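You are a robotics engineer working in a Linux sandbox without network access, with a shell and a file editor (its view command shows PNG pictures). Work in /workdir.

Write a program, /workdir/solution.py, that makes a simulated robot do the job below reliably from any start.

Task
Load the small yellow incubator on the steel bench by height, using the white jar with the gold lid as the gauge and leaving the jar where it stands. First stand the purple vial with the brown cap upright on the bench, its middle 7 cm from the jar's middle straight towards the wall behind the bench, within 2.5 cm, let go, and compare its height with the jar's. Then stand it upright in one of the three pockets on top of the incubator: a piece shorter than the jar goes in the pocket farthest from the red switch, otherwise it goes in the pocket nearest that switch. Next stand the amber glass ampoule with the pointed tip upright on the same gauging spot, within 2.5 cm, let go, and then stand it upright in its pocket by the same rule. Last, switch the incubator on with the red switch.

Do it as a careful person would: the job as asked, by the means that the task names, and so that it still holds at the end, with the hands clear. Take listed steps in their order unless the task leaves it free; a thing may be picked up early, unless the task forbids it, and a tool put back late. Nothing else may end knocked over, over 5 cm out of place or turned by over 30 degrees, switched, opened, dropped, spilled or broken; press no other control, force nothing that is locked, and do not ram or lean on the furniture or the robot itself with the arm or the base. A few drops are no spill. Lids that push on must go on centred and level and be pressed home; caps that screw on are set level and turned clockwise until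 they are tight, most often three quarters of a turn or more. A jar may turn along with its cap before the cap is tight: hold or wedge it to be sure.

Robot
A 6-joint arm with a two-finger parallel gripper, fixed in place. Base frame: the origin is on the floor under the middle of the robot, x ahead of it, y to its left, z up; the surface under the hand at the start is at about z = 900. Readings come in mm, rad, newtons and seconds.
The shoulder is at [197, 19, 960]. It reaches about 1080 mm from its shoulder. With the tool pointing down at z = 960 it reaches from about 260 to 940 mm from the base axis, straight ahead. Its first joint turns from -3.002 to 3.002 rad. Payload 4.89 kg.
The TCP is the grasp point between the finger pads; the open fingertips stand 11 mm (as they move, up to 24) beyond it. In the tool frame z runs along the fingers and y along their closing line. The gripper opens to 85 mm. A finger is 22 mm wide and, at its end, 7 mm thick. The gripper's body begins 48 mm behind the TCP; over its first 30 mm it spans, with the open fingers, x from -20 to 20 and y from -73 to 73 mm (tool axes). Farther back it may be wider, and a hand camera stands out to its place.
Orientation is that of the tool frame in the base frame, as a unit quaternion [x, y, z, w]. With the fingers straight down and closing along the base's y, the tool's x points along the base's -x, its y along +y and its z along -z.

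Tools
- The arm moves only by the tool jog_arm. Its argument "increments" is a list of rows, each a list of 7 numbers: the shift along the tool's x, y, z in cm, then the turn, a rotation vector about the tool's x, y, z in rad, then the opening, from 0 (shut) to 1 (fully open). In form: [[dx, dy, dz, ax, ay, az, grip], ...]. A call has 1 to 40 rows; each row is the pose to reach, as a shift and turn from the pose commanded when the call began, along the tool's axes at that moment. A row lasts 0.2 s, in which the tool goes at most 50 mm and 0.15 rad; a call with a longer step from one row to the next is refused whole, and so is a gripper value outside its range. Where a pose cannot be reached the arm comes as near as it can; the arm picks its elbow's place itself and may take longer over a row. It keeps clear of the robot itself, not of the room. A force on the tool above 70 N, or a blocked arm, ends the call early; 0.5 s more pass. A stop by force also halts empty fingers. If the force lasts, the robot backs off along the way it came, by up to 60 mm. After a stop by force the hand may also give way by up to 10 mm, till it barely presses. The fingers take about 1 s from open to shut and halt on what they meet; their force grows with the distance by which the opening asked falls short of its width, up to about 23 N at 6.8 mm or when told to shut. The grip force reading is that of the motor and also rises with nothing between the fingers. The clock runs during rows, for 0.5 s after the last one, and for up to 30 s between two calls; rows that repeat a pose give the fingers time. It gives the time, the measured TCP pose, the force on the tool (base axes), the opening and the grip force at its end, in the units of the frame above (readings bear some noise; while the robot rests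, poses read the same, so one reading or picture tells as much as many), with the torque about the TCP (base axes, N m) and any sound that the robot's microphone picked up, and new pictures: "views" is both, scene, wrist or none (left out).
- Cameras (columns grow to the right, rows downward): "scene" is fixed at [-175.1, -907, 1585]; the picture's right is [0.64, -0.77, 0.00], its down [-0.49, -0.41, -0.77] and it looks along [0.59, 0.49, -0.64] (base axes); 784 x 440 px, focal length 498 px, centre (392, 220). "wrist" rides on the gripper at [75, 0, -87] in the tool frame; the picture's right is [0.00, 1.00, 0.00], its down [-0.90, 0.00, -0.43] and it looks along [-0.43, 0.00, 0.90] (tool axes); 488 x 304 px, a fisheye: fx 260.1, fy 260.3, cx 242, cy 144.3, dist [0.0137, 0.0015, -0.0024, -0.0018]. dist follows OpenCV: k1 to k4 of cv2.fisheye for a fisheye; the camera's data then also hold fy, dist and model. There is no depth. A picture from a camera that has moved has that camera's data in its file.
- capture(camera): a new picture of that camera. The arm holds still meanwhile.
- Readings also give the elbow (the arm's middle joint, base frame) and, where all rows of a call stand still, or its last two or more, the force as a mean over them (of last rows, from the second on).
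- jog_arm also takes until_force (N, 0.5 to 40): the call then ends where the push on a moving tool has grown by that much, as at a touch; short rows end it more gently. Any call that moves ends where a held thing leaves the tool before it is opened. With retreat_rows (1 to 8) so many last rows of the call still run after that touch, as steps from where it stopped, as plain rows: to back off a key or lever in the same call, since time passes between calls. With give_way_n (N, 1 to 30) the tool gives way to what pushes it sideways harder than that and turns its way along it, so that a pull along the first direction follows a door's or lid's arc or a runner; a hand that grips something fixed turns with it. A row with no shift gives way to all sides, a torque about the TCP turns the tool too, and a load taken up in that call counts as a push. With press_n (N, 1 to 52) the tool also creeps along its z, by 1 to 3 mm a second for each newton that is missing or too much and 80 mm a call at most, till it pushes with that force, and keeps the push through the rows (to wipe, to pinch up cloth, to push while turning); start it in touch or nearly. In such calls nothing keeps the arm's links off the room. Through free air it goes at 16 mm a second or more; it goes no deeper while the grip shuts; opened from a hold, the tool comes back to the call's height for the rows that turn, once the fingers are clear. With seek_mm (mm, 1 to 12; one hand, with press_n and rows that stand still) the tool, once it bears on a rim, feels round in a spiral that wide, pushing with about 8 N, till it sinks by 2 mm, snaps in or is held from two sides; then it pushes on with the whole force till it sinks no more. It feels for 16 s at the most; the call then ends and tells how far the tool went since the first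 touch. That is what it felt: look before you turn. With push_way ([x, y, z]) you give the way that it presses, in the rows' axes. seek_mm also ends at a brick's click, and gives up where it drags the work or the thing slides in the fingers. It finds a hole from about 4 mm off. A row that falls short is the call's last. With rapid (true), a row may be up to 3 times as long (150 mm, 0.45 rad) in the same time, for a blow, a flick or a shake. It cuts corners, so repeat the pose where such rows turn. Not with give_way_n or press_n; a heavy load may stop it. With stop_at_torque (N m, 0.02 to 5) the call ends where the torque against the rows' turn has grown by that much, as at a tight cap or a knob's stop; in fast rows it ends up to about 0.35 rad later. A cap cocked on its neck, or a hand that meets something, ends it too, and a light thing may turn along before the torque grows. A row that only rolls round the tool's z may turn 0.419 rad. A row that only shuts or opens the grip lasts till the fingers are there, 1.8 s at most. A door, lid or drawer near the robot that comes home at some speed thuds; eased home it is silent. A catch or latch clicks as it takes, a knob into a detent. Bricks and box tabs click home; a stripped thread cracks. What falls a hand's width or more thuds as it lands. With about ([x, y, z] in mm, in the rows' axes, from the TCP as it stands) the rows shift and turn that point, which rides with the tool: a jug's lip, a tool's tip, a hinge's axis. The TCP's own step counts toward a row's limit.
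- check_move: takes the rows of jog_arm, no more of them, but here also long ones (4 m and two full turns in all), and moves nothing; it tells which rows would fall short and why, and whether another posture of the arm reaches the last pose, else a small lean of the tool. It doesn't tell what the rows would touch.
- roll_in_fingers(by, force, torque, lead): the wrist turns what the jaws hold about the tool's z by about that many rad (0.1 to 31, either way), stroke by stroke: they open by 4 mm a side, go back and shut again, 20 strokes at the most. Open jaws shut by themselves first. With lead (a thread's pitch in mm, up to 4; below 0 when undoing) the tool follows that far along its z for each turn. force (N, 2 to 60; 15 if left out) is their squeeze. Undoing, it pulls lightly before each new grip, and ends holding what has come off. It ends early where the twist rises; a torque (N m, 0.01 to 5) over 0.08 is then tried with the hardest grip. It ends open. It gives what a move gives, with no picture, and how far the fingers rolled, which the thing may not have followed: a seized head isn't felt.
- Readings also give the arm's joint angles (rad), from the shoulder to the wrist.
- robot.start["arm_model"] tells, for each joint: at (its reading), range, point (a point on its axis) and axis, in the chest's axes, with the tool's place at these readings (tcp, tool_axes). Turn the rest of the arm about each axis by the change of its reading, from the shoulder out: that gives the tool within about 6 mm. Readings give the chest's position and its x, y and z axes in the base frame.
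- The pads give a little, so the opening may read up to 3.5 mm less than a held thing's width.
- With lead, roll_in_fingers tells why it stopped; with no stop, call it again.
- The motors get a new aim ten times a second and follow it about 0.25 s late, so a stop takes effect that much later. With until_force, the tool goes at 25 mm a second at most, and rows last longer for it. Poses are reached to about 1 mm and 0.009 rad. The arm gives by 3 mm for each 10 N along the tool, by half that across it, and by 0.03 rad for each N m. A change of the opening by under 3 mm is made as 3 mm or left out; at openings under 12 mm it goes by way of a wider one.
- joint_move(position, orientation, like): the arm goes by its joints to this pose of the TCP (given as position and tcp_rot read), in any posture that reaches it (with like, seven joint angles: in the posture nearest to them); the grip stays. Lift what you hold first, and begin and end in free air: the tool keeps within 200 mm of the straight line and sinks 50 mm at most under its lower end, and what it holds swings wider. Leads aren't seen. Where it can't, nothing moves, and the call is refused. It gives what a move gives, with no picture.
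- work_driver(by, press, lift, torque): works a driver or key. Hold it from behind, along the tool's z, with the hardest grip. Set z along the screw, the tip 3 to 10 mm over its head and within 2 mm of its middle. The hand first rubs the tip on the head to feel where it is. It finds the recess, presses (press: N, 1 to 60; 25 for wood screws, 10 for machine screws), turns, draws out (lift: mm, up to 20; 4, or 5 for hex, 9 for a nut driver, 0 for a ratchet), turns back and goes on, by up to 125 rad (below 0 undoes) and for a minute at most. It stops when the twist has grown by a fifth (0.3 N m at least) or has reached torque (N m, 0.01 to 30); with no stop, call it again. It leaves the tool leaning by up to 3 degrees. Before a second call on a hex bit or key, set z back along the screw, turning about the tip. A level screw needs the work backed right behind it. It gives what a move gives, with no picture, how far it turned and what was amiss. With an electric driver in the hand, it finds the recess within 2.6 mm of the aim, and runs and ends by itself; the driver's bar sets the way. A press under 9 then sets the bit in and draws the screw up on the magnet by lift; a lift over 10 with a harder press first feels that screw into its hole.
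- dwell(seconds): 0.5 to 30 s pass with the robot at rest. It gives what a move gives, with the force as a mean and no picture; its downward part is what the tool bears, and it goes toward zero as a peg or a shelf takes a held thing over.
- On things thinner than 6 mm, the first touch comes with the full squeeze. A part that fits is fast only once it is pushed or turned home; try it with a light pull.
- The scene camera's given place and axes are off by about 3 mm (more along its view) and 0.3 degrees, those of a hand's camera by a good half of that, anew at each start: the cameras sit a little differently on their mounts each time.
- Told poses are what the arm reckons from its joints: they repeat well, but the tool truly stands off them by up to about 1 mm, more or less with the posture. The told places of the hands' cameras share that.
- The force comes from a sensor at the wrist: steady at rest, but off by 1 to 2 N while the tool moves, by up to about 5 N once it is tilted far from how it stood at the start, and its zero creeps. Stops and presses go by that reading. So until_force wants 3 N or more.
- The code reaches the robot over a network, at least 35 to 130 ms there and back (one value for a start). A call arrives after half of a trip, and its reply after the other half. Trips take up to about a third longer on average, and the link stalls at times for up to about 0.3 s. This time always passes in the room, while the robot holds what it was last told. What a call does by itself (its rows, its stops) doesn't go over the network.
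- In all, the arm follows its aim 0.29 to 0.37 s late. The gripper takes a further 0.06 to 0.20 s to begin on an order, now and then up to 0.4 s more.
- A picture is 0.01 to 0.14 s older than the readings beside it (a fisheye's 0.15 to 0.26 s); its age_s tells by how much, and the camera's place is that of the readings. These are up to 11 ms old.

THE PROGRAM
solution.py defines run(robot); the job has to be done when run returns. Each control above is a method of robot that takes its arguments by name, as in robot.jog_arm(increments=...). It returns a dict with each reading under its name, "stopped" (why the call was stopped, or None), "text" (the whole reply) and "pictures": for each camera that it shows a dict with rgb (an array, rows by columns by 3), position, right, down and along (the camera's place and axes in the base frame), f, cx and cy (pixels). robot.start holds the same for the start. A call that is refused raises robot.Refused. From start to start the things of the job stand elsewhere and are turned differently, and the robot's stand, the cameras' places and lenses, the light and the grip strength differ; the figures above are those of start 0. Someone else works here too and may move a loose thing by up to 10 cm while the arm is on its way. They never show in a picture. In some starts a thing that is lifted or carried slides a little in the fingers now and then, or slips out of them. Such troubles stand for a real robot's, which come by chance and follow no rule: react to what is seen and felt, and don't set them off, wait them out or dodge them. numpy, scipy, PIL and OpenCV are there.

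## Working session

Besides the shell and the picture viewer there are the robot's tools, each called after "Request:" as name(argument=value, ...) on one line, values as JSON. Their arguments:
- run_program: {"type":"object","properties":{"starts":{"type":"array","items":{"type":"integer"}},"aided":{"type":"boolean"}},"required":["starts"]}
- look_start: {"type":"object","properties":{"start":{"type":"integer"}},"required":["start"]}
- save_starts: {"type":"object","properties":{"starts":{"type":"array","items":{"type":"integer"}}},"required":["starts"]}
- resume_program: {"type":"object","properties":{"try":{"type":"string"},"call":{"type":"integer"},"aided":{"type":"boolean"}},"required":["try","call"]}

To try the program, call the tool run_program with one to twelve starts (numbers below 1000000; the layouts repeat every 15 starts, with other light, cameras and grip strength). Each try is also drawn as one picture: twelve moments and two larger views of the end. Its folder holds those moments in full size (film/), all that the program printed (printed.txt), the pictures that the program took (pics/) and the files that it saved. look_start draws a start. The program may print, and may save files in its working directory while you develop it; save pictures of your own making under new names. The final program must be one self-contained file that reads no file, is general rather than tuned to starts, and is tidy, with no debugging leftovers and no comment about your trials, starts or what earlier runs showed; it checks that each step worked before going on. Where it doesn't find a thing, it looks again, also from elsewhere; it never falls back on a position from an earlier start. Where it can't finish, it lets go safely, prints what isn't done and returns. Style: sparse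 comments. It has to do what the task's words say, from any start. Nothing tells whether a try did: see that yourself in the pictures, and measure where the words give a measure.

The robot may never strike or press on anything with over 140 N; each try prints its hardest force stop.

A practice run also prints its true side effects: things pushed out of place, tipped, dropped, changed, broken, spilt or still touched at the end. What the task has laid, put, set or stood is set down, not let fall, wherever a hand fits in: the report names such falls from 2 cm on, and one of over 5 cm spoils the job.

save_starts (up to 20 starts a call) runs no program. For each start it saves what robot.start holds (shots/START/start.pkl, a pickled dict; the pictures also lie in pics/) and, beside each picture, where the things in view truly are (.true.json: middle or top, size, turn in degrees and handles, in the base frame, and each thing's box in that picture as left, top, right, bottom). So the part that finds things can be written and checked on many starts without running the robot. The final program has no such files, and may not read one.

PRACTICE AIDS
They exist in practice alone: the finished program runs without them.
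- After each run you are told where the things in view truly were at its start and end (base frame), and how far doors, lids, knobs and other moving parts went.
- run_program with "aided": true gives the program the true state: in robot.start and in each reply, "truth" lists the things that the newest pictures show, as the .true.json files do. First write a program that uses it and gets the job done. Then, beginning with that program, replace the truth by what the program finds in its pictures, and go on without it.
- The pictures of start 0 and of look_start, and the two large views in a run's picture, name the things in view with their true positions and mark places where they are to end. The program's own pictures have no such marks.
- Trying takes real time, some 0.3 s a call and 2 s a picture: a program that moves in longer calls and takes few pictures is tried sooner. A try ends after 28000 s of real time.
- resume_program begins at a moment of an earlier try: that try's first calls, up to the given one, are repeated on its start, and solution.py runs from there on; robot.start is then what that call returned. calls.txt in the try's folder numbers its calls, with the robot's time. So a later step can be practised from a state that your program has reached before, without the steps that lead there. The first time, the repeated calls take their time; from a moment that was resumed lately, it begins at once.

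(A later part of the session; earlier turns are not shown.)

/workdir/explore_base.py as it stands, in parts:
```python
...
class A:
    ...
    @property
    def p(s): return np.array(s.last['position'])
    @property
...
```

Request:
run_program(starts=[4], aided=true)

```text
start 4: the program ran to its end; ended at 38 s after 32 calls; force stops 0; side effects: none; picture: runs/002_start4/film.png
truly, at the start (base frame, mm): spore test vial middle [326.0, -459.0, 924.0], turned 167.0 degrees; sterilizing bench top top [559.0, -262.0, 900.0], turned -135.0 degrees; test incubator left pocket top [477.0, -725.0, 945.0], turned -135.0 degrees; lifting ampoule middle [290.0, -516.0, 928.0], turned -13.0 degrees; test incubator right pocket top [429.0, -774.0, 945.0], turned -135.0 degrees; test incubator power switch middle [371.0, -738.0, 942.0], turned to -7.0 degrees (shut -7.0, open 7.0); lid of the jar of firming cream middle [141.0, -707.0, 948.0], turned 135.0 degrees; jar of firming cream middle [141.0, -707.0, 925.0], turned 135.0 degrees; steam sterilizer dip tube middle [587.0, -530.0, 1034.0], slid to -0.0 (shut 0.0, open 110.0); steam sterilizer program dial middle [619.0, -336.0, 1050.0], turned to 0.0 degrees (shut 0.0, open 60.0); sterilizer feed cup middle [587.0, -530.0, 945.0], turned 135.0 degrees; test incubator middle [437.0, -734.0, 933.0], turned -135.0 degrees; steam sterilizer start button middle [627.0, -344.0, 960.0], slid to -0.0 (shut 0.0, open 3.0)
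truly, at the end (base frame, mm): sterilizing bench top top [559.0, -262.0, 900.0], turned -135.0 degrees; test incubator right pocket top [429.0, -774.0, 945.0], turned -135.0 degrees; test incubator power switch middle [371.0, -738.0, 942.0], turned to -7.0 degrees (shut -7.0, open 7.0); lid of the jar of firming cream middle [141.0, -707.0, 948.0], turned 135.0 degrees; jar of firming cream middle [141.0, -707.0, 925.0], turned 135.0 degrees; test incubator middle [437.0, -734.0, 933.0], turned -135.0 degrees; water still start button middle [169.0, -944.0, 935.0], slid to -0.0 (shut 0.0, open 3.0); sterilizing bench fourth stack top drawer middle [267.0, -671.0, 744.0], slid to 0.0 (shut 0.0, open 359.0); water still middle [265.0, -986.0, 1005.0], turned -135.0 degrees; water still lid middle [266.0, -991.0, 1140.0], turned to -0.0 degrees (shut 0.0, open 100.0); glass beaker middle [-92.0, -955.0, 965.0], turned 135.0 degrees; test incubator cord middle [564.0, -888.0, 920.0]; steam sterilizer dip tube middle [587.0, -530.0, 1034.0], slid to -0.0 (shut 0.0, open 110.0); sterilizer feed cup middle [587.0, -530.0, 945.0], turned 135.0 degrees
truly, parts that move: test incubator power switch turns from -7 (shut) to 7 (open) degrees: -7 at the start, -7 to -7 on the way, -7 at the end; steam sterilizer dip tube slides from 0 (shut) to 110 (open) mm: -0 at the start, -0 to -0 on the way, -0 at the end; steam sterilizer program dial turns from 0 (shut) to 60 (open) degrees: 0 at the start, 0 to 0 on the way, 0 at the end; steam sterilizer start button slides from 0 (shut) to 3 (open) mm: -0 at the start, -0 to -0 on the way, -0 at the end; water still lid turns from 0 (shut) to 100 (open) degrees: -0 at the start, -0 to -0 on the way, -0 at the end; water still start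 button slides from 0 (shut) to 3 (open) mm: -0 at the start, -0 to -0 on the way, -0 at the end; sterilizing bench fourth stack top drawer slides from 0 (shut) to 359 (open) mm: 0 at the start, 0 to 0 on the way, 0 at the end; sterilizing bench third stack top drawer slides from 0 (shut) to 359 (open) mm: 0 at the start, 0 to 0 on the way, 0 at the end
['spore test vial', 'sterilizing bench top', 'test incubator left pocket', 'lifting ampoule', 'test incubator right pocket', 'test incubator power switch', 'lid of the jar of firming cream', 'jar of firming cream', 'steam sterilizer dip tube', 'steam sterilizer program dial', 'sterilizer feed cup', 'test incubator', 'steam sterilizer start button']
go [ 290.3 -515.7 1230. ] [290.2, -515.9, 1229.8] None [0.4, -0.2, -0.5] 85.2 0.1
taken ['stopped', 'text', 'taken', 'truth', 'pictures']
go [ 438.8 -734.9 1080. ] [439.3, -733.8, 1079.5] None [-0.1, 0.0, -0.3] 85.2 0.1
go [ 453. -749. 1010.] [452.7, -749.9, 1009.7] None [-0.1, -0.1, -0.1] 85.2 0.1
go [ 389.3 -727.8 1010. ] [389.2, -727.6, 1009.9] None [0.7, -0.6, 0.0] 85.2 0.1
go [ 453. -749. 1020.] [452.5, -749.0, 1020.1] None [0.3, 0.4, 0.1] 85.2 0.0
go [ 474.2 -770.3 1030. ] [469.7, -765.0, 1027.6] None [-0.8, -0.3, -0.1] 85.2 0.1
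go [ 326. -459. 1050.] [326.8, -458.8, 1050.1] None [0.0, -1.0, -0.4] 85.2 0.0
go [ 326. -459.  975.] [325.6, -459.1, 974.8] None [-0.3, 0.2, -0.1] 85.2 0.0
go [ 304.8 -437.8  960. ] [305.3, -438.5, 960.2] None [1.0, -0.7, 0.3] 85.2 0.1
go [ 290. -516. 1050.] [289.9, -515.4, 1050.0] None [0.3, 0.5, -0.4] 85.2 0.0
go [ 290. -516.  985.] [289.9, -515.6, 985.4] None [-0.5, 0.0, -0.5] 85.2 0.0
go [ 268.8 -494.8  965. ] [268.8, -494.6, 964.6] None [1.3, -0.8, 1.0] 85.2 0.1
go [ 290. -516. 1050.] [289.9, -516.9, 1049.7] None [-0.3, -0.4, -1.1] 85.2 0.0
go [ 166.6 -731.4 1050. ] [166.9, -731.3, 1049.8] None [0.4, -0.1, -0.1] 85.2 0.1
go [ 191.3 -756.1 1010. ] [191.7, -755.5, 1009.5] None [-0.8, -0.2, 0.1] 85.2 0.2
go [ 201.9 -696.  1010. ] [201.6, -696.9, 1009.8] None [-0.8, -0.4, 0.2] 85.2 0.0
```

```bash
cd /workdir; ls runs/002_start4 runs/002_start4/pics; cat runs/002_start4/calls.txt | head; cat > mont.py <<'E'
import sys,glob
from PIL import Image, ImageDraw
def mont(files,out,cols=2,sc=2,labels=None):
    ims=[Image.open(f).convert('RGB') if isinstance(f,str) else Image.fromarray(f) for f in files]
    w=int(max(i.width for i in ims)*sc);h=int(max(i.height for i in ims)*sc)
    M=Image.new('RGB',(w*cols,h*((len(ims)+cols-1)//cols)))
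    for k,i in enumerate(ims):
        i=i.resize((int(i.width*sc),int(i.height*sc)),Image.BICUBIC)
        ImageDraw.Draw(i).text((4,4),str(labels[k]) if labels else (files[k].split('/')[-1] if isinstance(files[k],str) else str(k)),fill='red')
        M.paste(i,(k%cols*w,k//cols*h))
    M.save(out)
if __name__=='__main__':
    mont(sys.argv[4:],sys.argv[1],int(sys.argv[2]),float(sys.argv[3]))
E
F=($(ls runs/002_start4/pics/*wrist.png)); echo ${F[@]}; python3 mont.py v/a.png 2 2 ${F[@]:1:6}; python3 mont.py v/b.png 2 2 ${F[@]:7:8}
```

```text
runs/002_start4:
calls.txt
film
film.png
log.pkl
pics
printed.txt
solution.py

runs/002_start4/pics:
000_scene.json
000_scene.png
000_wrist.json
000_wrist.png
002_wrist.json
002_wrist.png
005_wrist.json
005_wrist.png
007_wrist.json
007_wrist.png
009_wrist.json
009_wrist.png
012_wrist.json
012_wrist.png
014_wrist.json
014_wrist.png
017_wrist.json
017_wrist.png
019_wrist.json
019_wrist.png
021_wrist.json
021_wrist.png
025_wrist.json
025_wrist.png
027_wrist.json
027_wrist.png
031_wrist.json
031_wrist.png
033_wrist.json
033_wrist.png
034_scene.json
034_scene.png
036_wrist.json
036_wrist.png
037_scene.json
037_scene.png
1 2.5 s jog_arm
2 2.5 s capture
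3 5.2 s jog_arm
4 5.3 s capture
5 6.8 s jog_arm
6 6.8 s capture
7 8.6 s jog_arm
8 8.6 s capture
9 11.9 s jog_arm
10 12.0 s capture
runs/002_start4/pics/000_wrist.png runs/002_start4/pics/002_wrist.png runs/002_start4/pics/005_wrist.png runs/002_start4/pics/007_wrist.png runs/002_start4/pics/009_wrist.png runs/002_start4/pics/012_wrist.png runs/002_start4/pics/014_wrist.png runs/002_start4/pics/017_wrist.png runs/002_start4/pics/019_wrist.png runs/002_start4/pics/021_wrist.png runs/002_start4/pics/025_wrist.png runs/002_start4/pics/027_wrist.png runs/002_start4/pics/031_wrist.png runs/002_start4/pics/033_wrist.png runs/002_start4/pics/036_wrist.png
```

View /workdir/v/a.png

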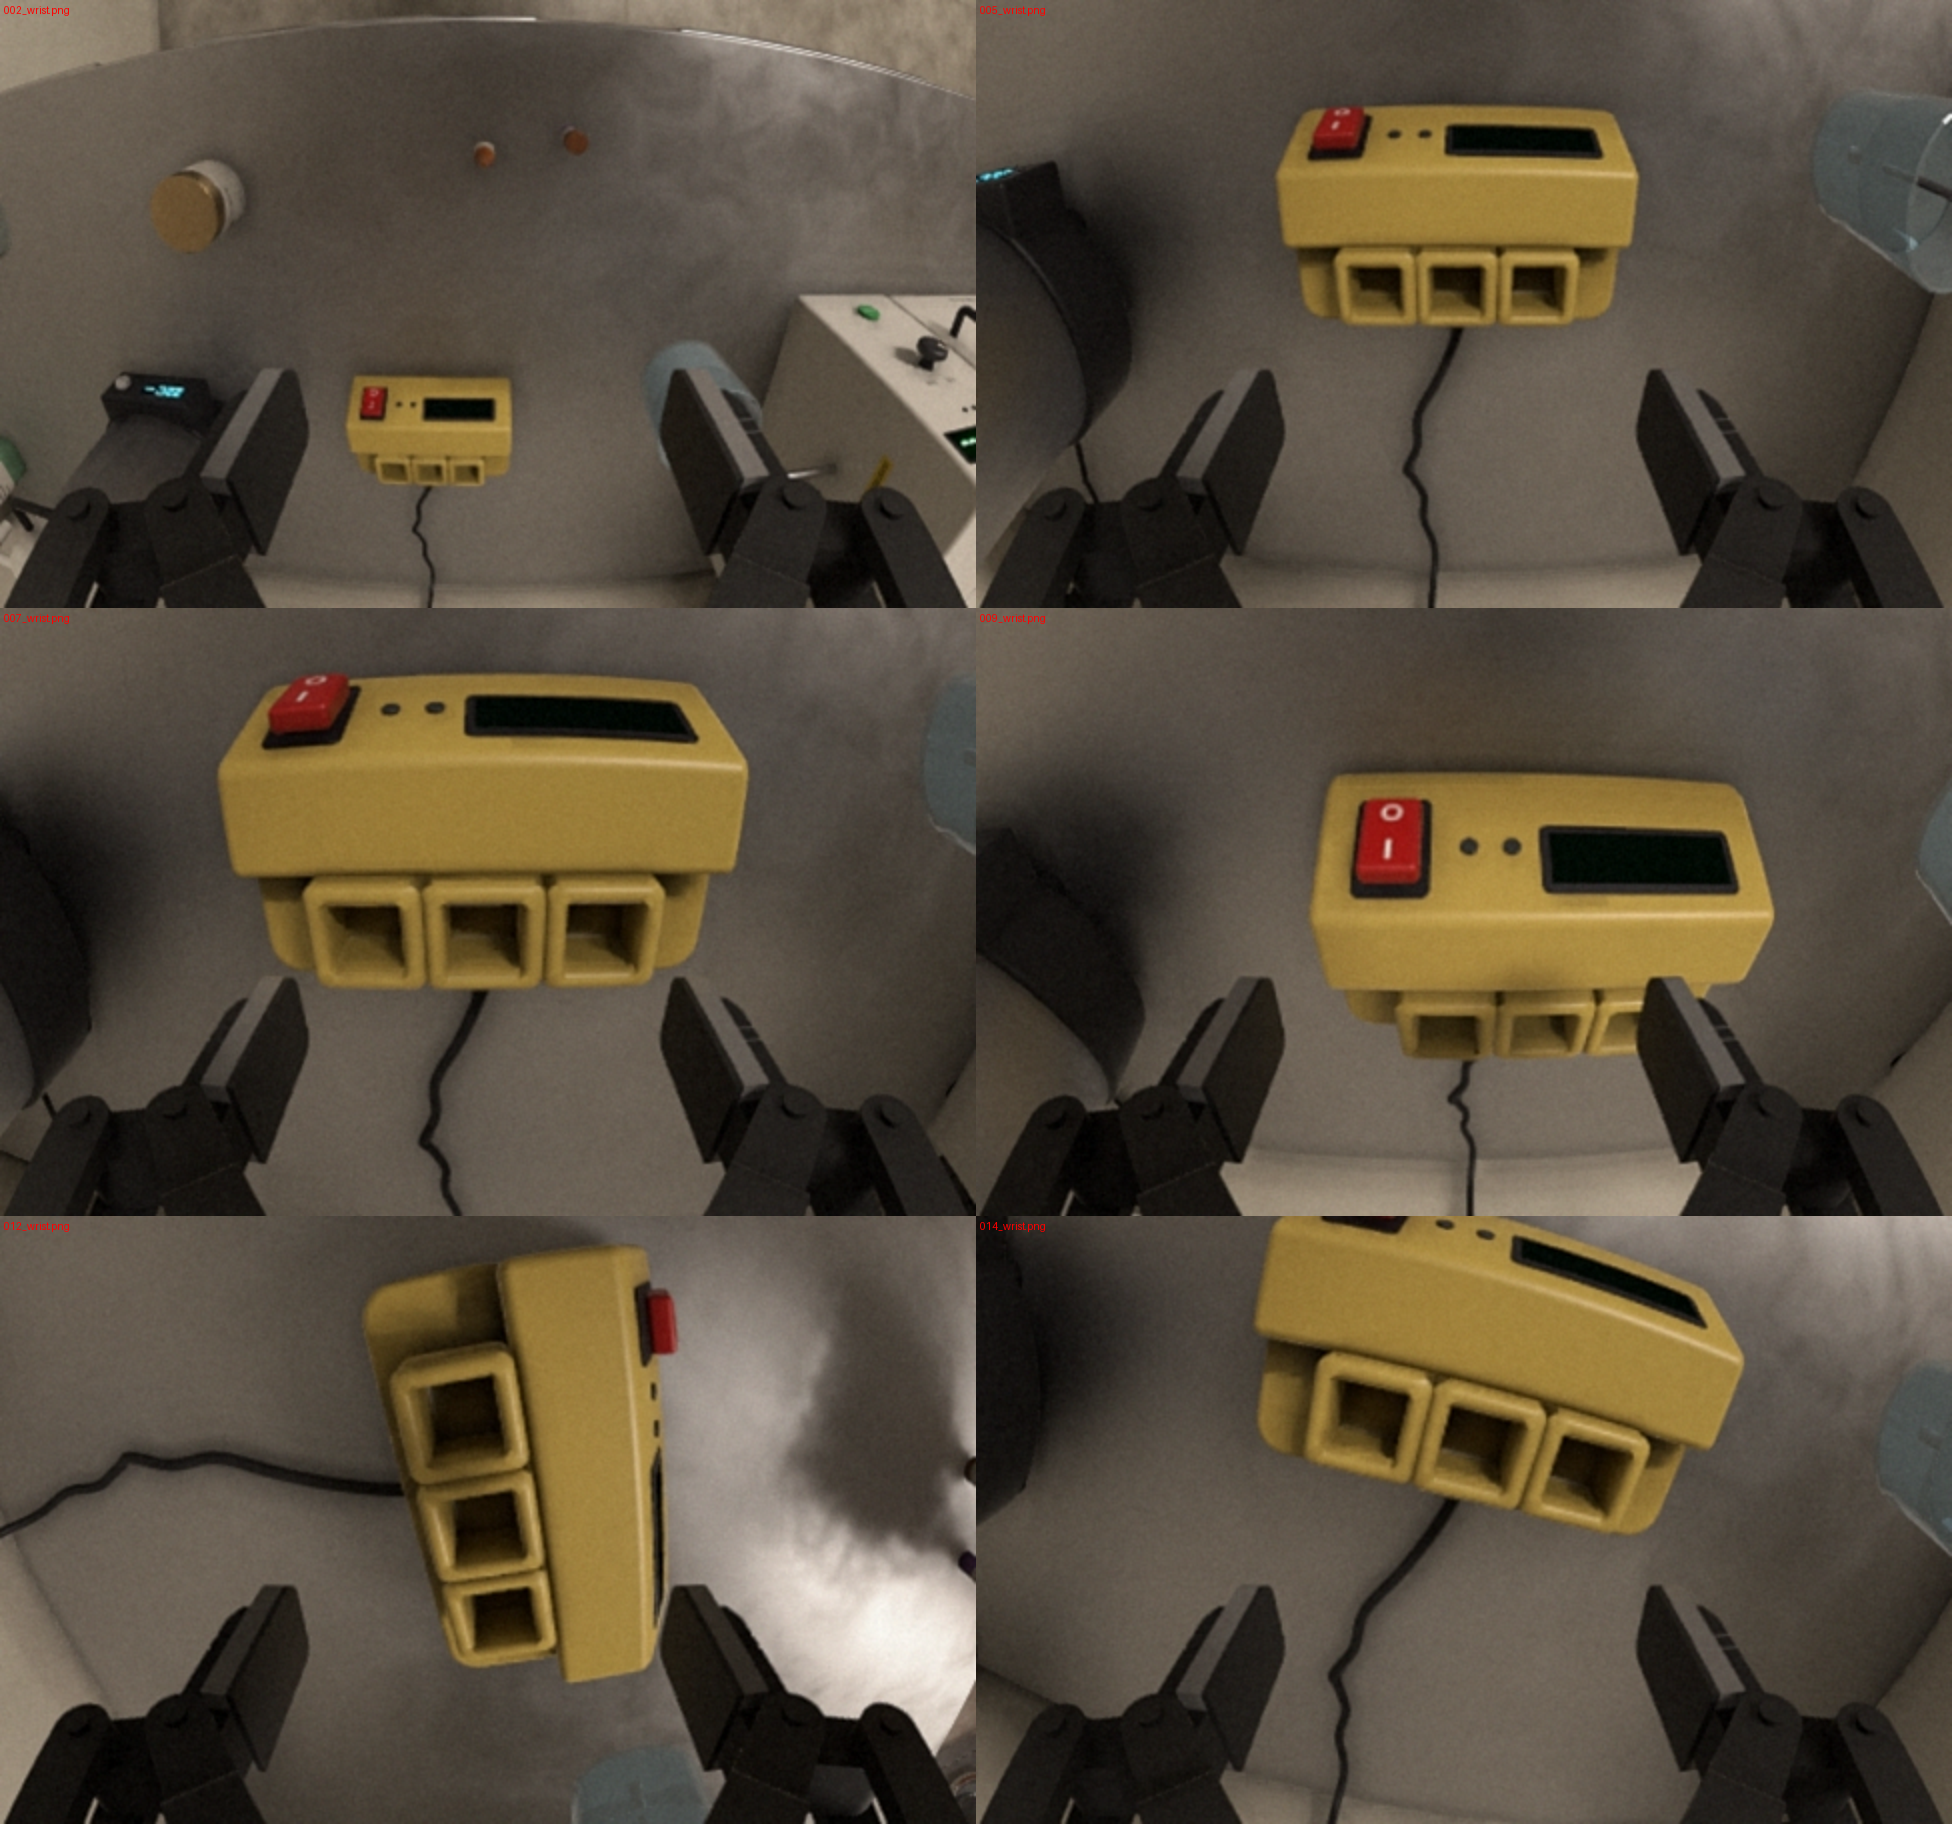

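View /workdir/v/b.png

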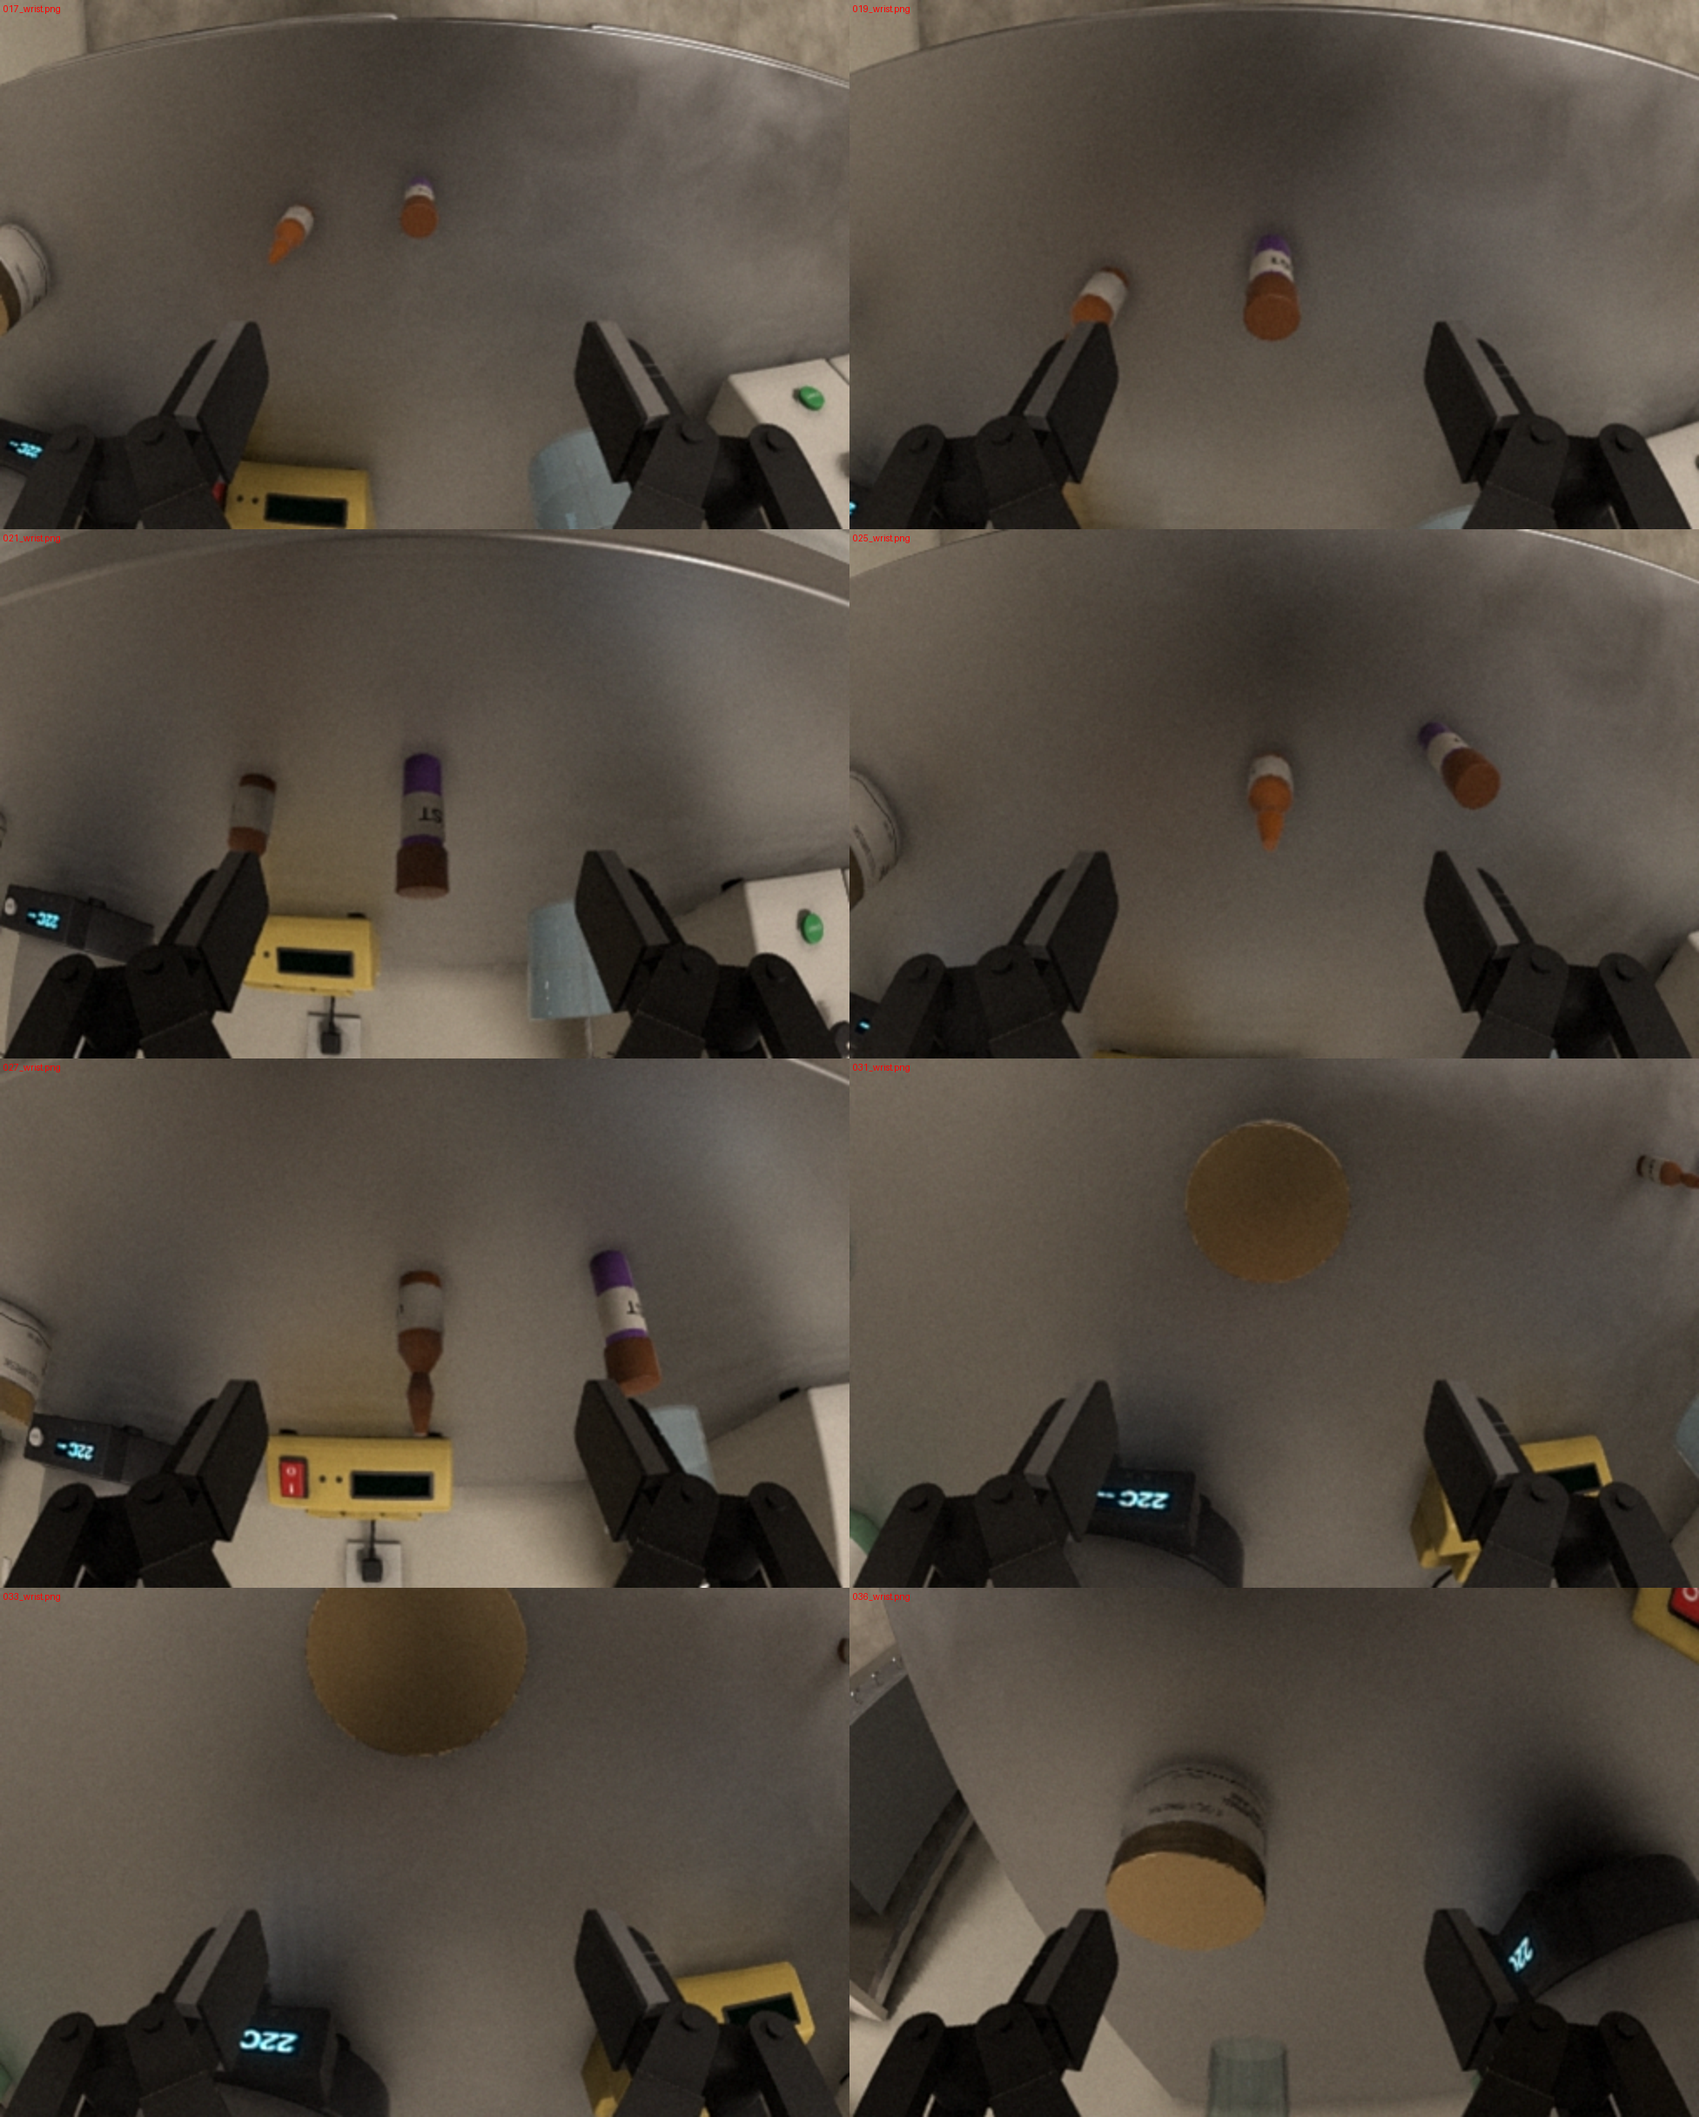

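```bash
cd /workdir; cat > cam.py <<'E'
import numpy as np, cv2, pickle
U=np.array([1,1,0])/2**.5; W=np.array([1,-1,0])/2**.5; Z=np.array([0,0,1.])
class Cam:
    def __init__(s,p):
        s.rgb=p['rgb']; s.o=np.array(p['position'],float); s.M=np.array([p['right'],p['down'],p['along']],float)
        s.f=np.array([p['f'],p.get('fy',p['f'])]); s.c=np.array([p['cx'],p['cy']]); s.k=p.get('dist') if p.get('model')=='fisheye' else None
    def proj(s,P):
        q=(np.asarray(P,float)-s.o)@s.M.T
        if s.k is None: return q[...,:2]/q[...,2:]*s.f+s.c
        r=np.hypot(q[...,0],q[...,1])+1e-9; t=np.arctan2(r,q[...,2]); k=s.k
        d=t*(1+k[0]*t**2+k[1]*t**4+k[2]*t**6+k[3]*t**8)
        return q[...,:2]*(d/r)[...,None]*s.f+s.c
    def ray(s,uv):
        m=(np.asarray(uv,float)-s.c)/s.f
        if s.k is None: v=np.concatenate([m,np.ones(m.shape[:-1]+(1,))],-1)
        else:
            d=np.linalg.norm(m,axis=-1)+1e-9; t=d.copy(); k=s.k
            for _ in range(8): t=d/(1+k[0]*t**2+k[1]*t**4+k[2]*t**6+k[3]*t**8)
            v=np.concatenate([m*(np.sin(t)/d)[...,None],np.cos(t)[...,None]],-1)
        v=v@s.M; return v/np.linalg.norm(v,axis=-1,keepdims=True)
    def plane(s,o,a,b,ar,br,res):
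        A,B=np.meshgrid(np.arange(ar[0],ar[1],res),np.arange(br[1],br[0],-res))
        uv=s.proj(o+A[...,None]*a+B[...,None]*b).astype(np.float32)
        return cv2.remap(s.rgb,uv[...,0],uv[...,1],cv2.INTER_CUBIC)
def tri(cams,uvs):
    A=np.zeros((3,3));b=np.zeros(3)
    for c,uv in zip(cams,uvs):
        d=c.ray(uv);P=np.eye(3)-np.outer(d,d);A+=P;b+=P@c.o
    x=np.linalg.solve(A,b); return x,[np.round(c.proj(x)-uv,1) for c,uv in zip(cams,uvs)]
def grid(im,ar,br,res,step=10):
    im=im.copy()
    for a in range(int(np.ceil(ar[0]/step))*step,int(ar[1]),step):
        x=int(round((a-ar[0])/res)); im[::3,x]=(0,255,255); cv2.putText(im,str(a),(x+2,10),0,.35,(0,255,0))
    for b in range(int(np.ceil(br[0]/step))*step+step*0,int(br[1]),step):
        y=min(int(round((br[1]-b)/res)),im.shape[0]-1); im[y,::3]=(0,255,255); cv2.putText(im,str(b),(0,y-2),0,.35,(0,255,0))
    return im
E
cat > m1.py <<'E'
from cam import *
from mont import mont
L=pickle.load(open('runs/002_start4/log.pkl','rb')); C={l['tag']:Cam(l['pic']) for l in L}
print([ (l['tag'],l['pic']['age_s']) for l in L])
ims=[]
for tag,p in(('vial3',(326,-459)),('amp3',(326,-459)),('amp3',(290,-516)),('amp2',(290,-516)),('vial2',(326,-459))):
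    c=C[tag];o=np.array([*p,900.]);d=o-c.o;print(np.degrees(np.arctan2(-d[2]-25,np.hypot(*d[:2]))));d[2]=0;d/=np.linalg.norm(d)
    ims.append(grid(np.clip(c.plane(o,np.cross(d,Z),Z,(-15,15),(-15,70),.1)*1.5,0,255).astype('uint8'),(-15,15),(-15,70),.1,5))
mont(ims,'v/a.png',5,1)
o=np.array([453,-749.5,945.])
ims=[grid(C[t].plane(o,-U,W,(-90,90),(-80,30),.2),(-90,90),(-80,30),.2) for t in('inc','inc2','inc4','inc5')]
mont(ims,'v/b.png',2,1)
def f(*a):
    x,e=tri([C[t] for t,_ in a],[np.array(p)/2-.25 for _,p in a]);x=x-o;print(np.round([x@U,x@W,x[2]+945],1),e)
print('ridge right(-u)');f(('inc',(1278-976,175)),('inc2',(219,772-608)),('inc3',(1312-976,913-608)),('inc4',(645,1250-1216)))
print('ridge left');f(('inc',(1637-976,177)),('inc2',(747,768-608)),('inc3',(1773-976,912-608)),('inc4',(652,1668-1216)),('inc5',(1743-976,1358-1216)))
print('back right');f(('inc',(1284-976,244)),('inc2',(234,873-608)),('inc3',(1328-976,988-608)),('inc4',(499,1266-1216)),('inc5',(1256-976,1332-1216)))
print('back left');f(('inc',(1631-976,246)),('inc2',(734,871-608)),('inc3',(1746-976,982-608)),('inc4',(568,1681-1216)),('inc5',(1713-976,1448-1216)))
print('I');f(('inc',(1335-976,125)),('inc2',(304,696-608)),('inc3',(1388-976,849-608)),('over',(372,408)))
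print('O');f(('inc',(1341-976,113)),('inc2',(316,680-608)),('inc3',(1391-976,812-608)),('over',(374,394)))
print('led1');f(('inc',(1394-976,134)),('inc2',(390,709-608)),('inc3',(1469-976,846-608)),('inc4',(654,1391-1216)))
print('led2');f(('inc',(1425-976,134)),('inc2',(435,707-608)),('inc3',(1512-976,846-608)),('inc4',(656,1428-1216)))
print('disp');f(('inc',(1446-976,156)),('inc2',(464,736-608)),('inc3',(1542-976,893-608)))
f(('inc',(1603-976,158)),('inc2',(699,741-608)),('inc3',(1739-976,893-608)))
f(('inc',(1446-976,125)),('inc2',(467,696-608)),('inc3',(1539-976,826-608)))
f(('inc',(1595-976,128)),('inc2',(681,701-608)),('inc3',(1721-976,829-608)))
print('front');f(('inc',(1302-976,108)),('inc2',(270,685-608)),('inc3',(1332-976,774-608)))
f(('inc',(1612-976,111)),('inc2',(697,684-608)),('inc3',(1739-976,785-608)))
print('floor');f(('inc2',(447,934-608)),('inc',(1440-976,277)))
E
python3 m1.py
```

```text
[('over', 0.175), ('inc', 0.193), ('inc2', 0.188), ('inc3', 0.182), ('inc4', 0.177), ('inc5', 0.171), ('vial', 0.166), ('vial2', 0.194), ('vial3', 0.188), ('amp2', 0.173), ('amp3', 0.168), ('jar', 0.177), ('jar2', 0.194), ('sc', 0.015), ('jar3', 0.169), ('sc', 0.047)]
24.66079002784546
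25.5340614841347
25.732085987279348
63.11211929369537
61.35033904493221
ridge right(-u)
[-73.3 -54.4 967.8] [array([-0.2, -2.9]), array([-1.3, -4.2]), array([-0.4,  3.8]), array([-5.8,  2.2])]
ridge left
[ 73.6 -52.6 964.4] [array([ 0.5, -2.1]), array([-0.1, -1.8]), array([-0.5,  2.3]), array([-1.5, -0.5]), array([0.4, 0.8])]
back right
[-75.1 -19.7 964. ] [array([0.6, 0.9]), array([0.9, 1. ]), array([-0.1, -0.8]), array([ 2.1, -0.7]), array([-1.2, -0.1])]
back left
[ 74.6 -20.9 965.1] [array([ 0.5, -0.3]), array([ 0.3, -0.7]), array([-2. , -0.6]), array([0.8, 1.5]), array([-0.7,  1.2])]
I
[-49.7 -70.  958.4] [array([0.5, 0. ]), array([-1.6, -0.2]), array([0.5, 4.5]), array([ 0.1, -1.4])]
O
[-50.3 -73.8 943.9] [array([ 0.5, -0.5]), array([-0.9,  0.2]), array([0.2, 3.5]), array([ 0., -1.])]
led1
[-27.6 -63.4 943.3] [array([ 0.5, -0.1]), array([0.2, 0.2]), array([-1. ,  0.1]), array([0.2, 0.2])]
led2
[-14.2 -63.3 942.9] [array([ 0.4, -0.3]), array([0.2, 0.5]), array([-1.1, -0. ]), array([0.2, 0.3])]
disp
[ -5.2 -56.3 957.4] [array([-0.1, -0.3]), array([0.3, 0.4]), array([-0.2,  0.1])]
[ 60.4 -57.3 958.4] [array([ 0.8, -0.4]), array([-0.2, -0. ]), array([-0.9,  0.4])]
[ -5.1 -66.3 936.3] [array([ 0.7, -0.3]), array([-0.,  0.]), array([-0.9,  0.3])]
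[ 62.1 -66.6 934.6] [array([ 0.5, -0.3]), array([-1.9,  0.6]), array([1.1, 0.1])]
front
[-76.3 -73.9 914.4] [array([ 1., -0.]), array([ 0.9, -0.5]), array([-2.2,  0.7])]
[ 76.5 -73.  913.2] [array([ 1.2, -0.3]), array([-1.3, -0.2]), array([-0.5,  0.6])]
floor
[  -6.3  -28.8 1016.4] [array([1.9, 0.7]), array([-1.1, -0.4])]
```

View /workdir/v/a.png

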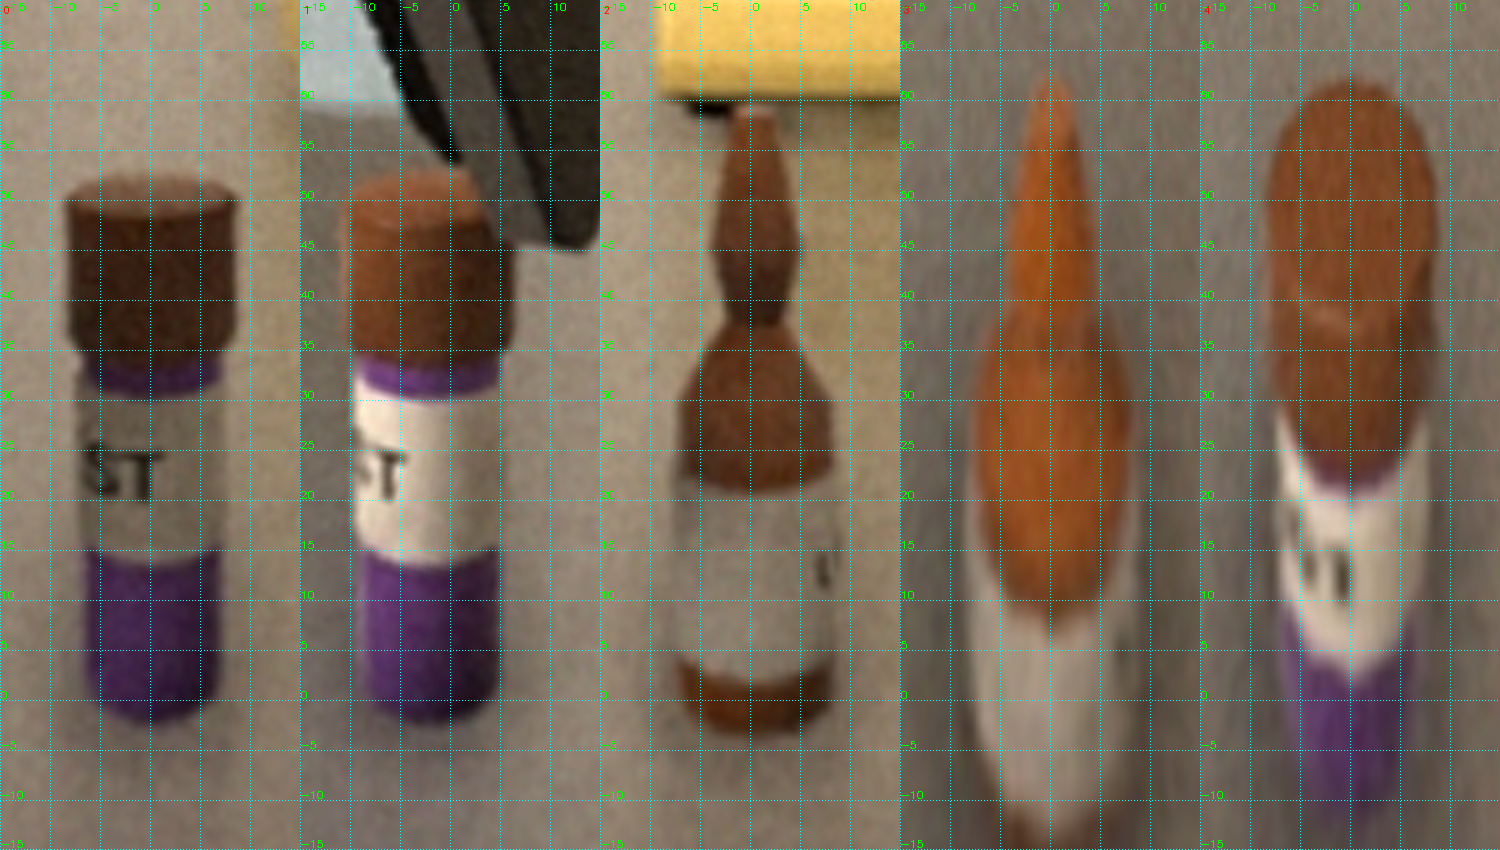

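View /workdir/v/b.png

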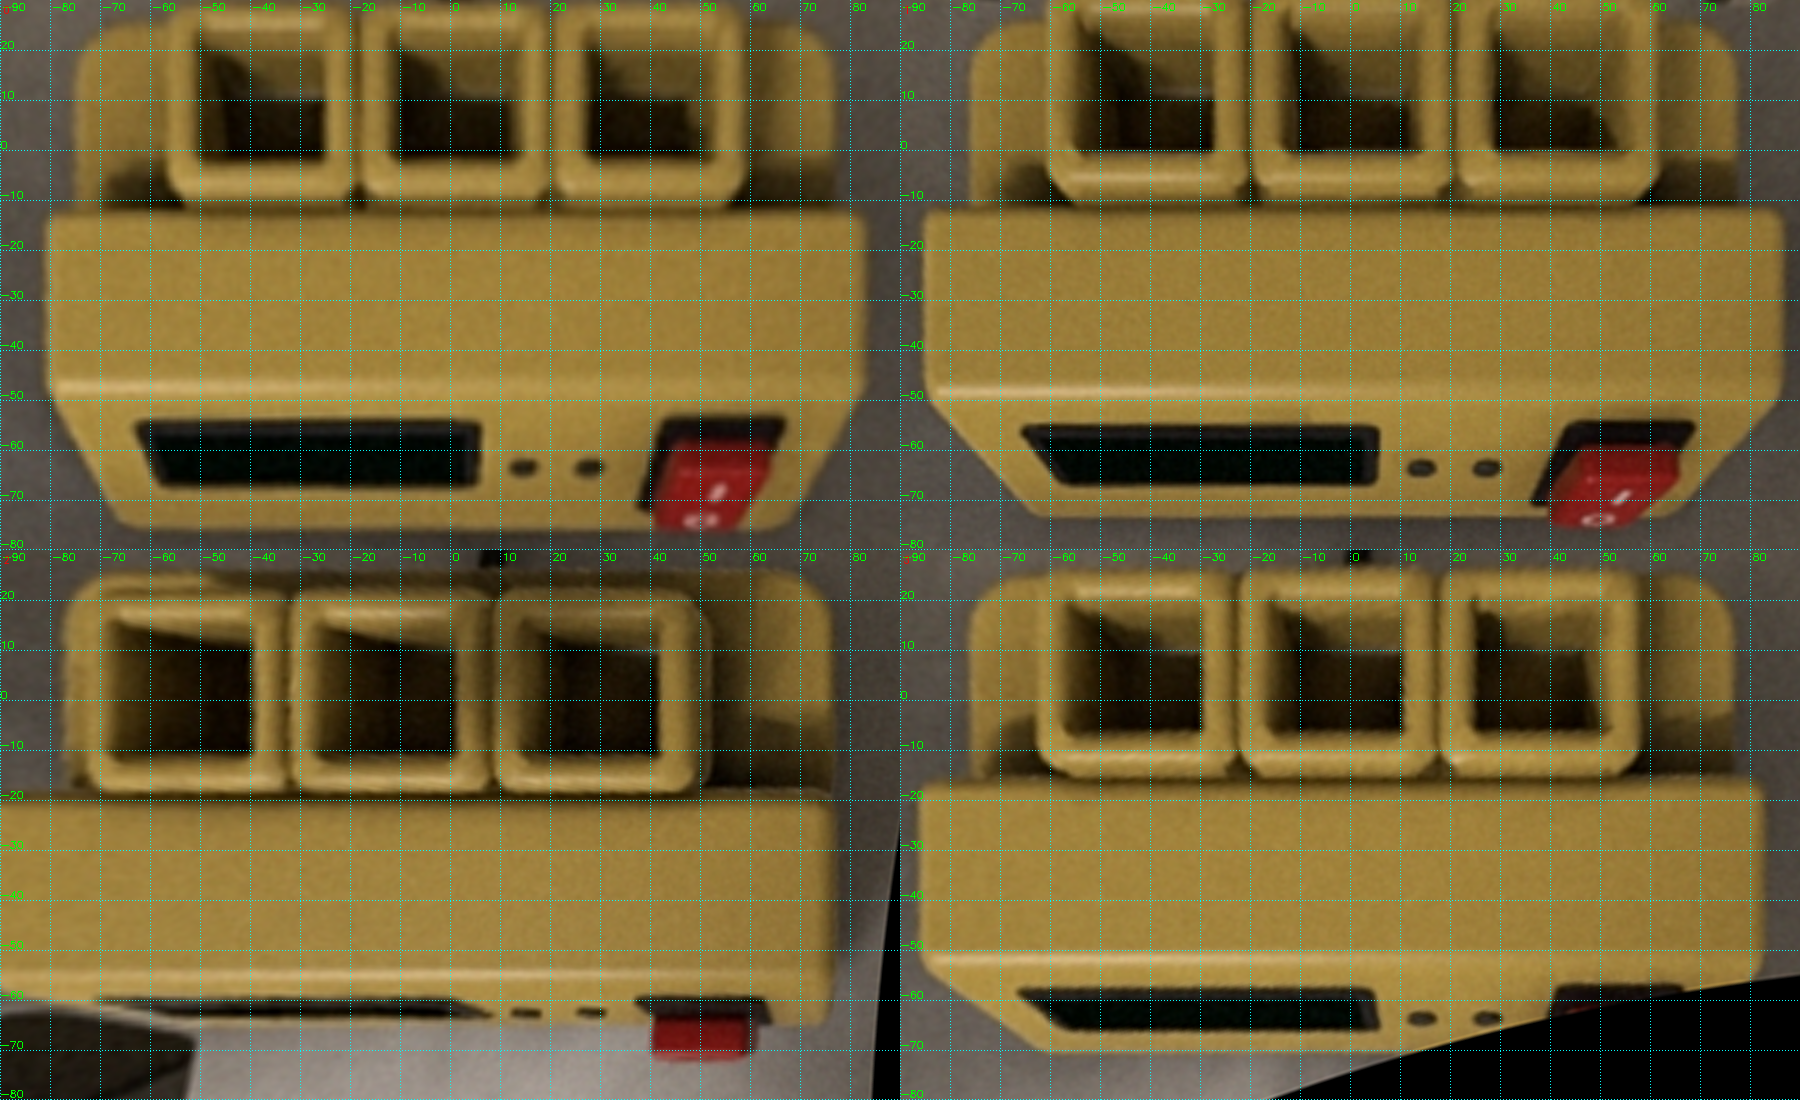

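```bash
cd /workdir; cat > m2.py <<'E'
from cam import *
from mont import mont
L=pickle.load(open('runs/002_start4/log.pkl','rb')); C={l['tag']:Cam(l['pic']) for l in L}
o=np.array([453,-749.5,966.])
ims=[grid(C[t].plane(o,-U,W,(-90,90),(-80,30),.2),(-90,90),(-80,30),.2) for t in('inc','inc2','inc4','inc5')]
mont(ims,'v/b.png',2,1)
E
python3 m2.py
```

```text
(no output)
```

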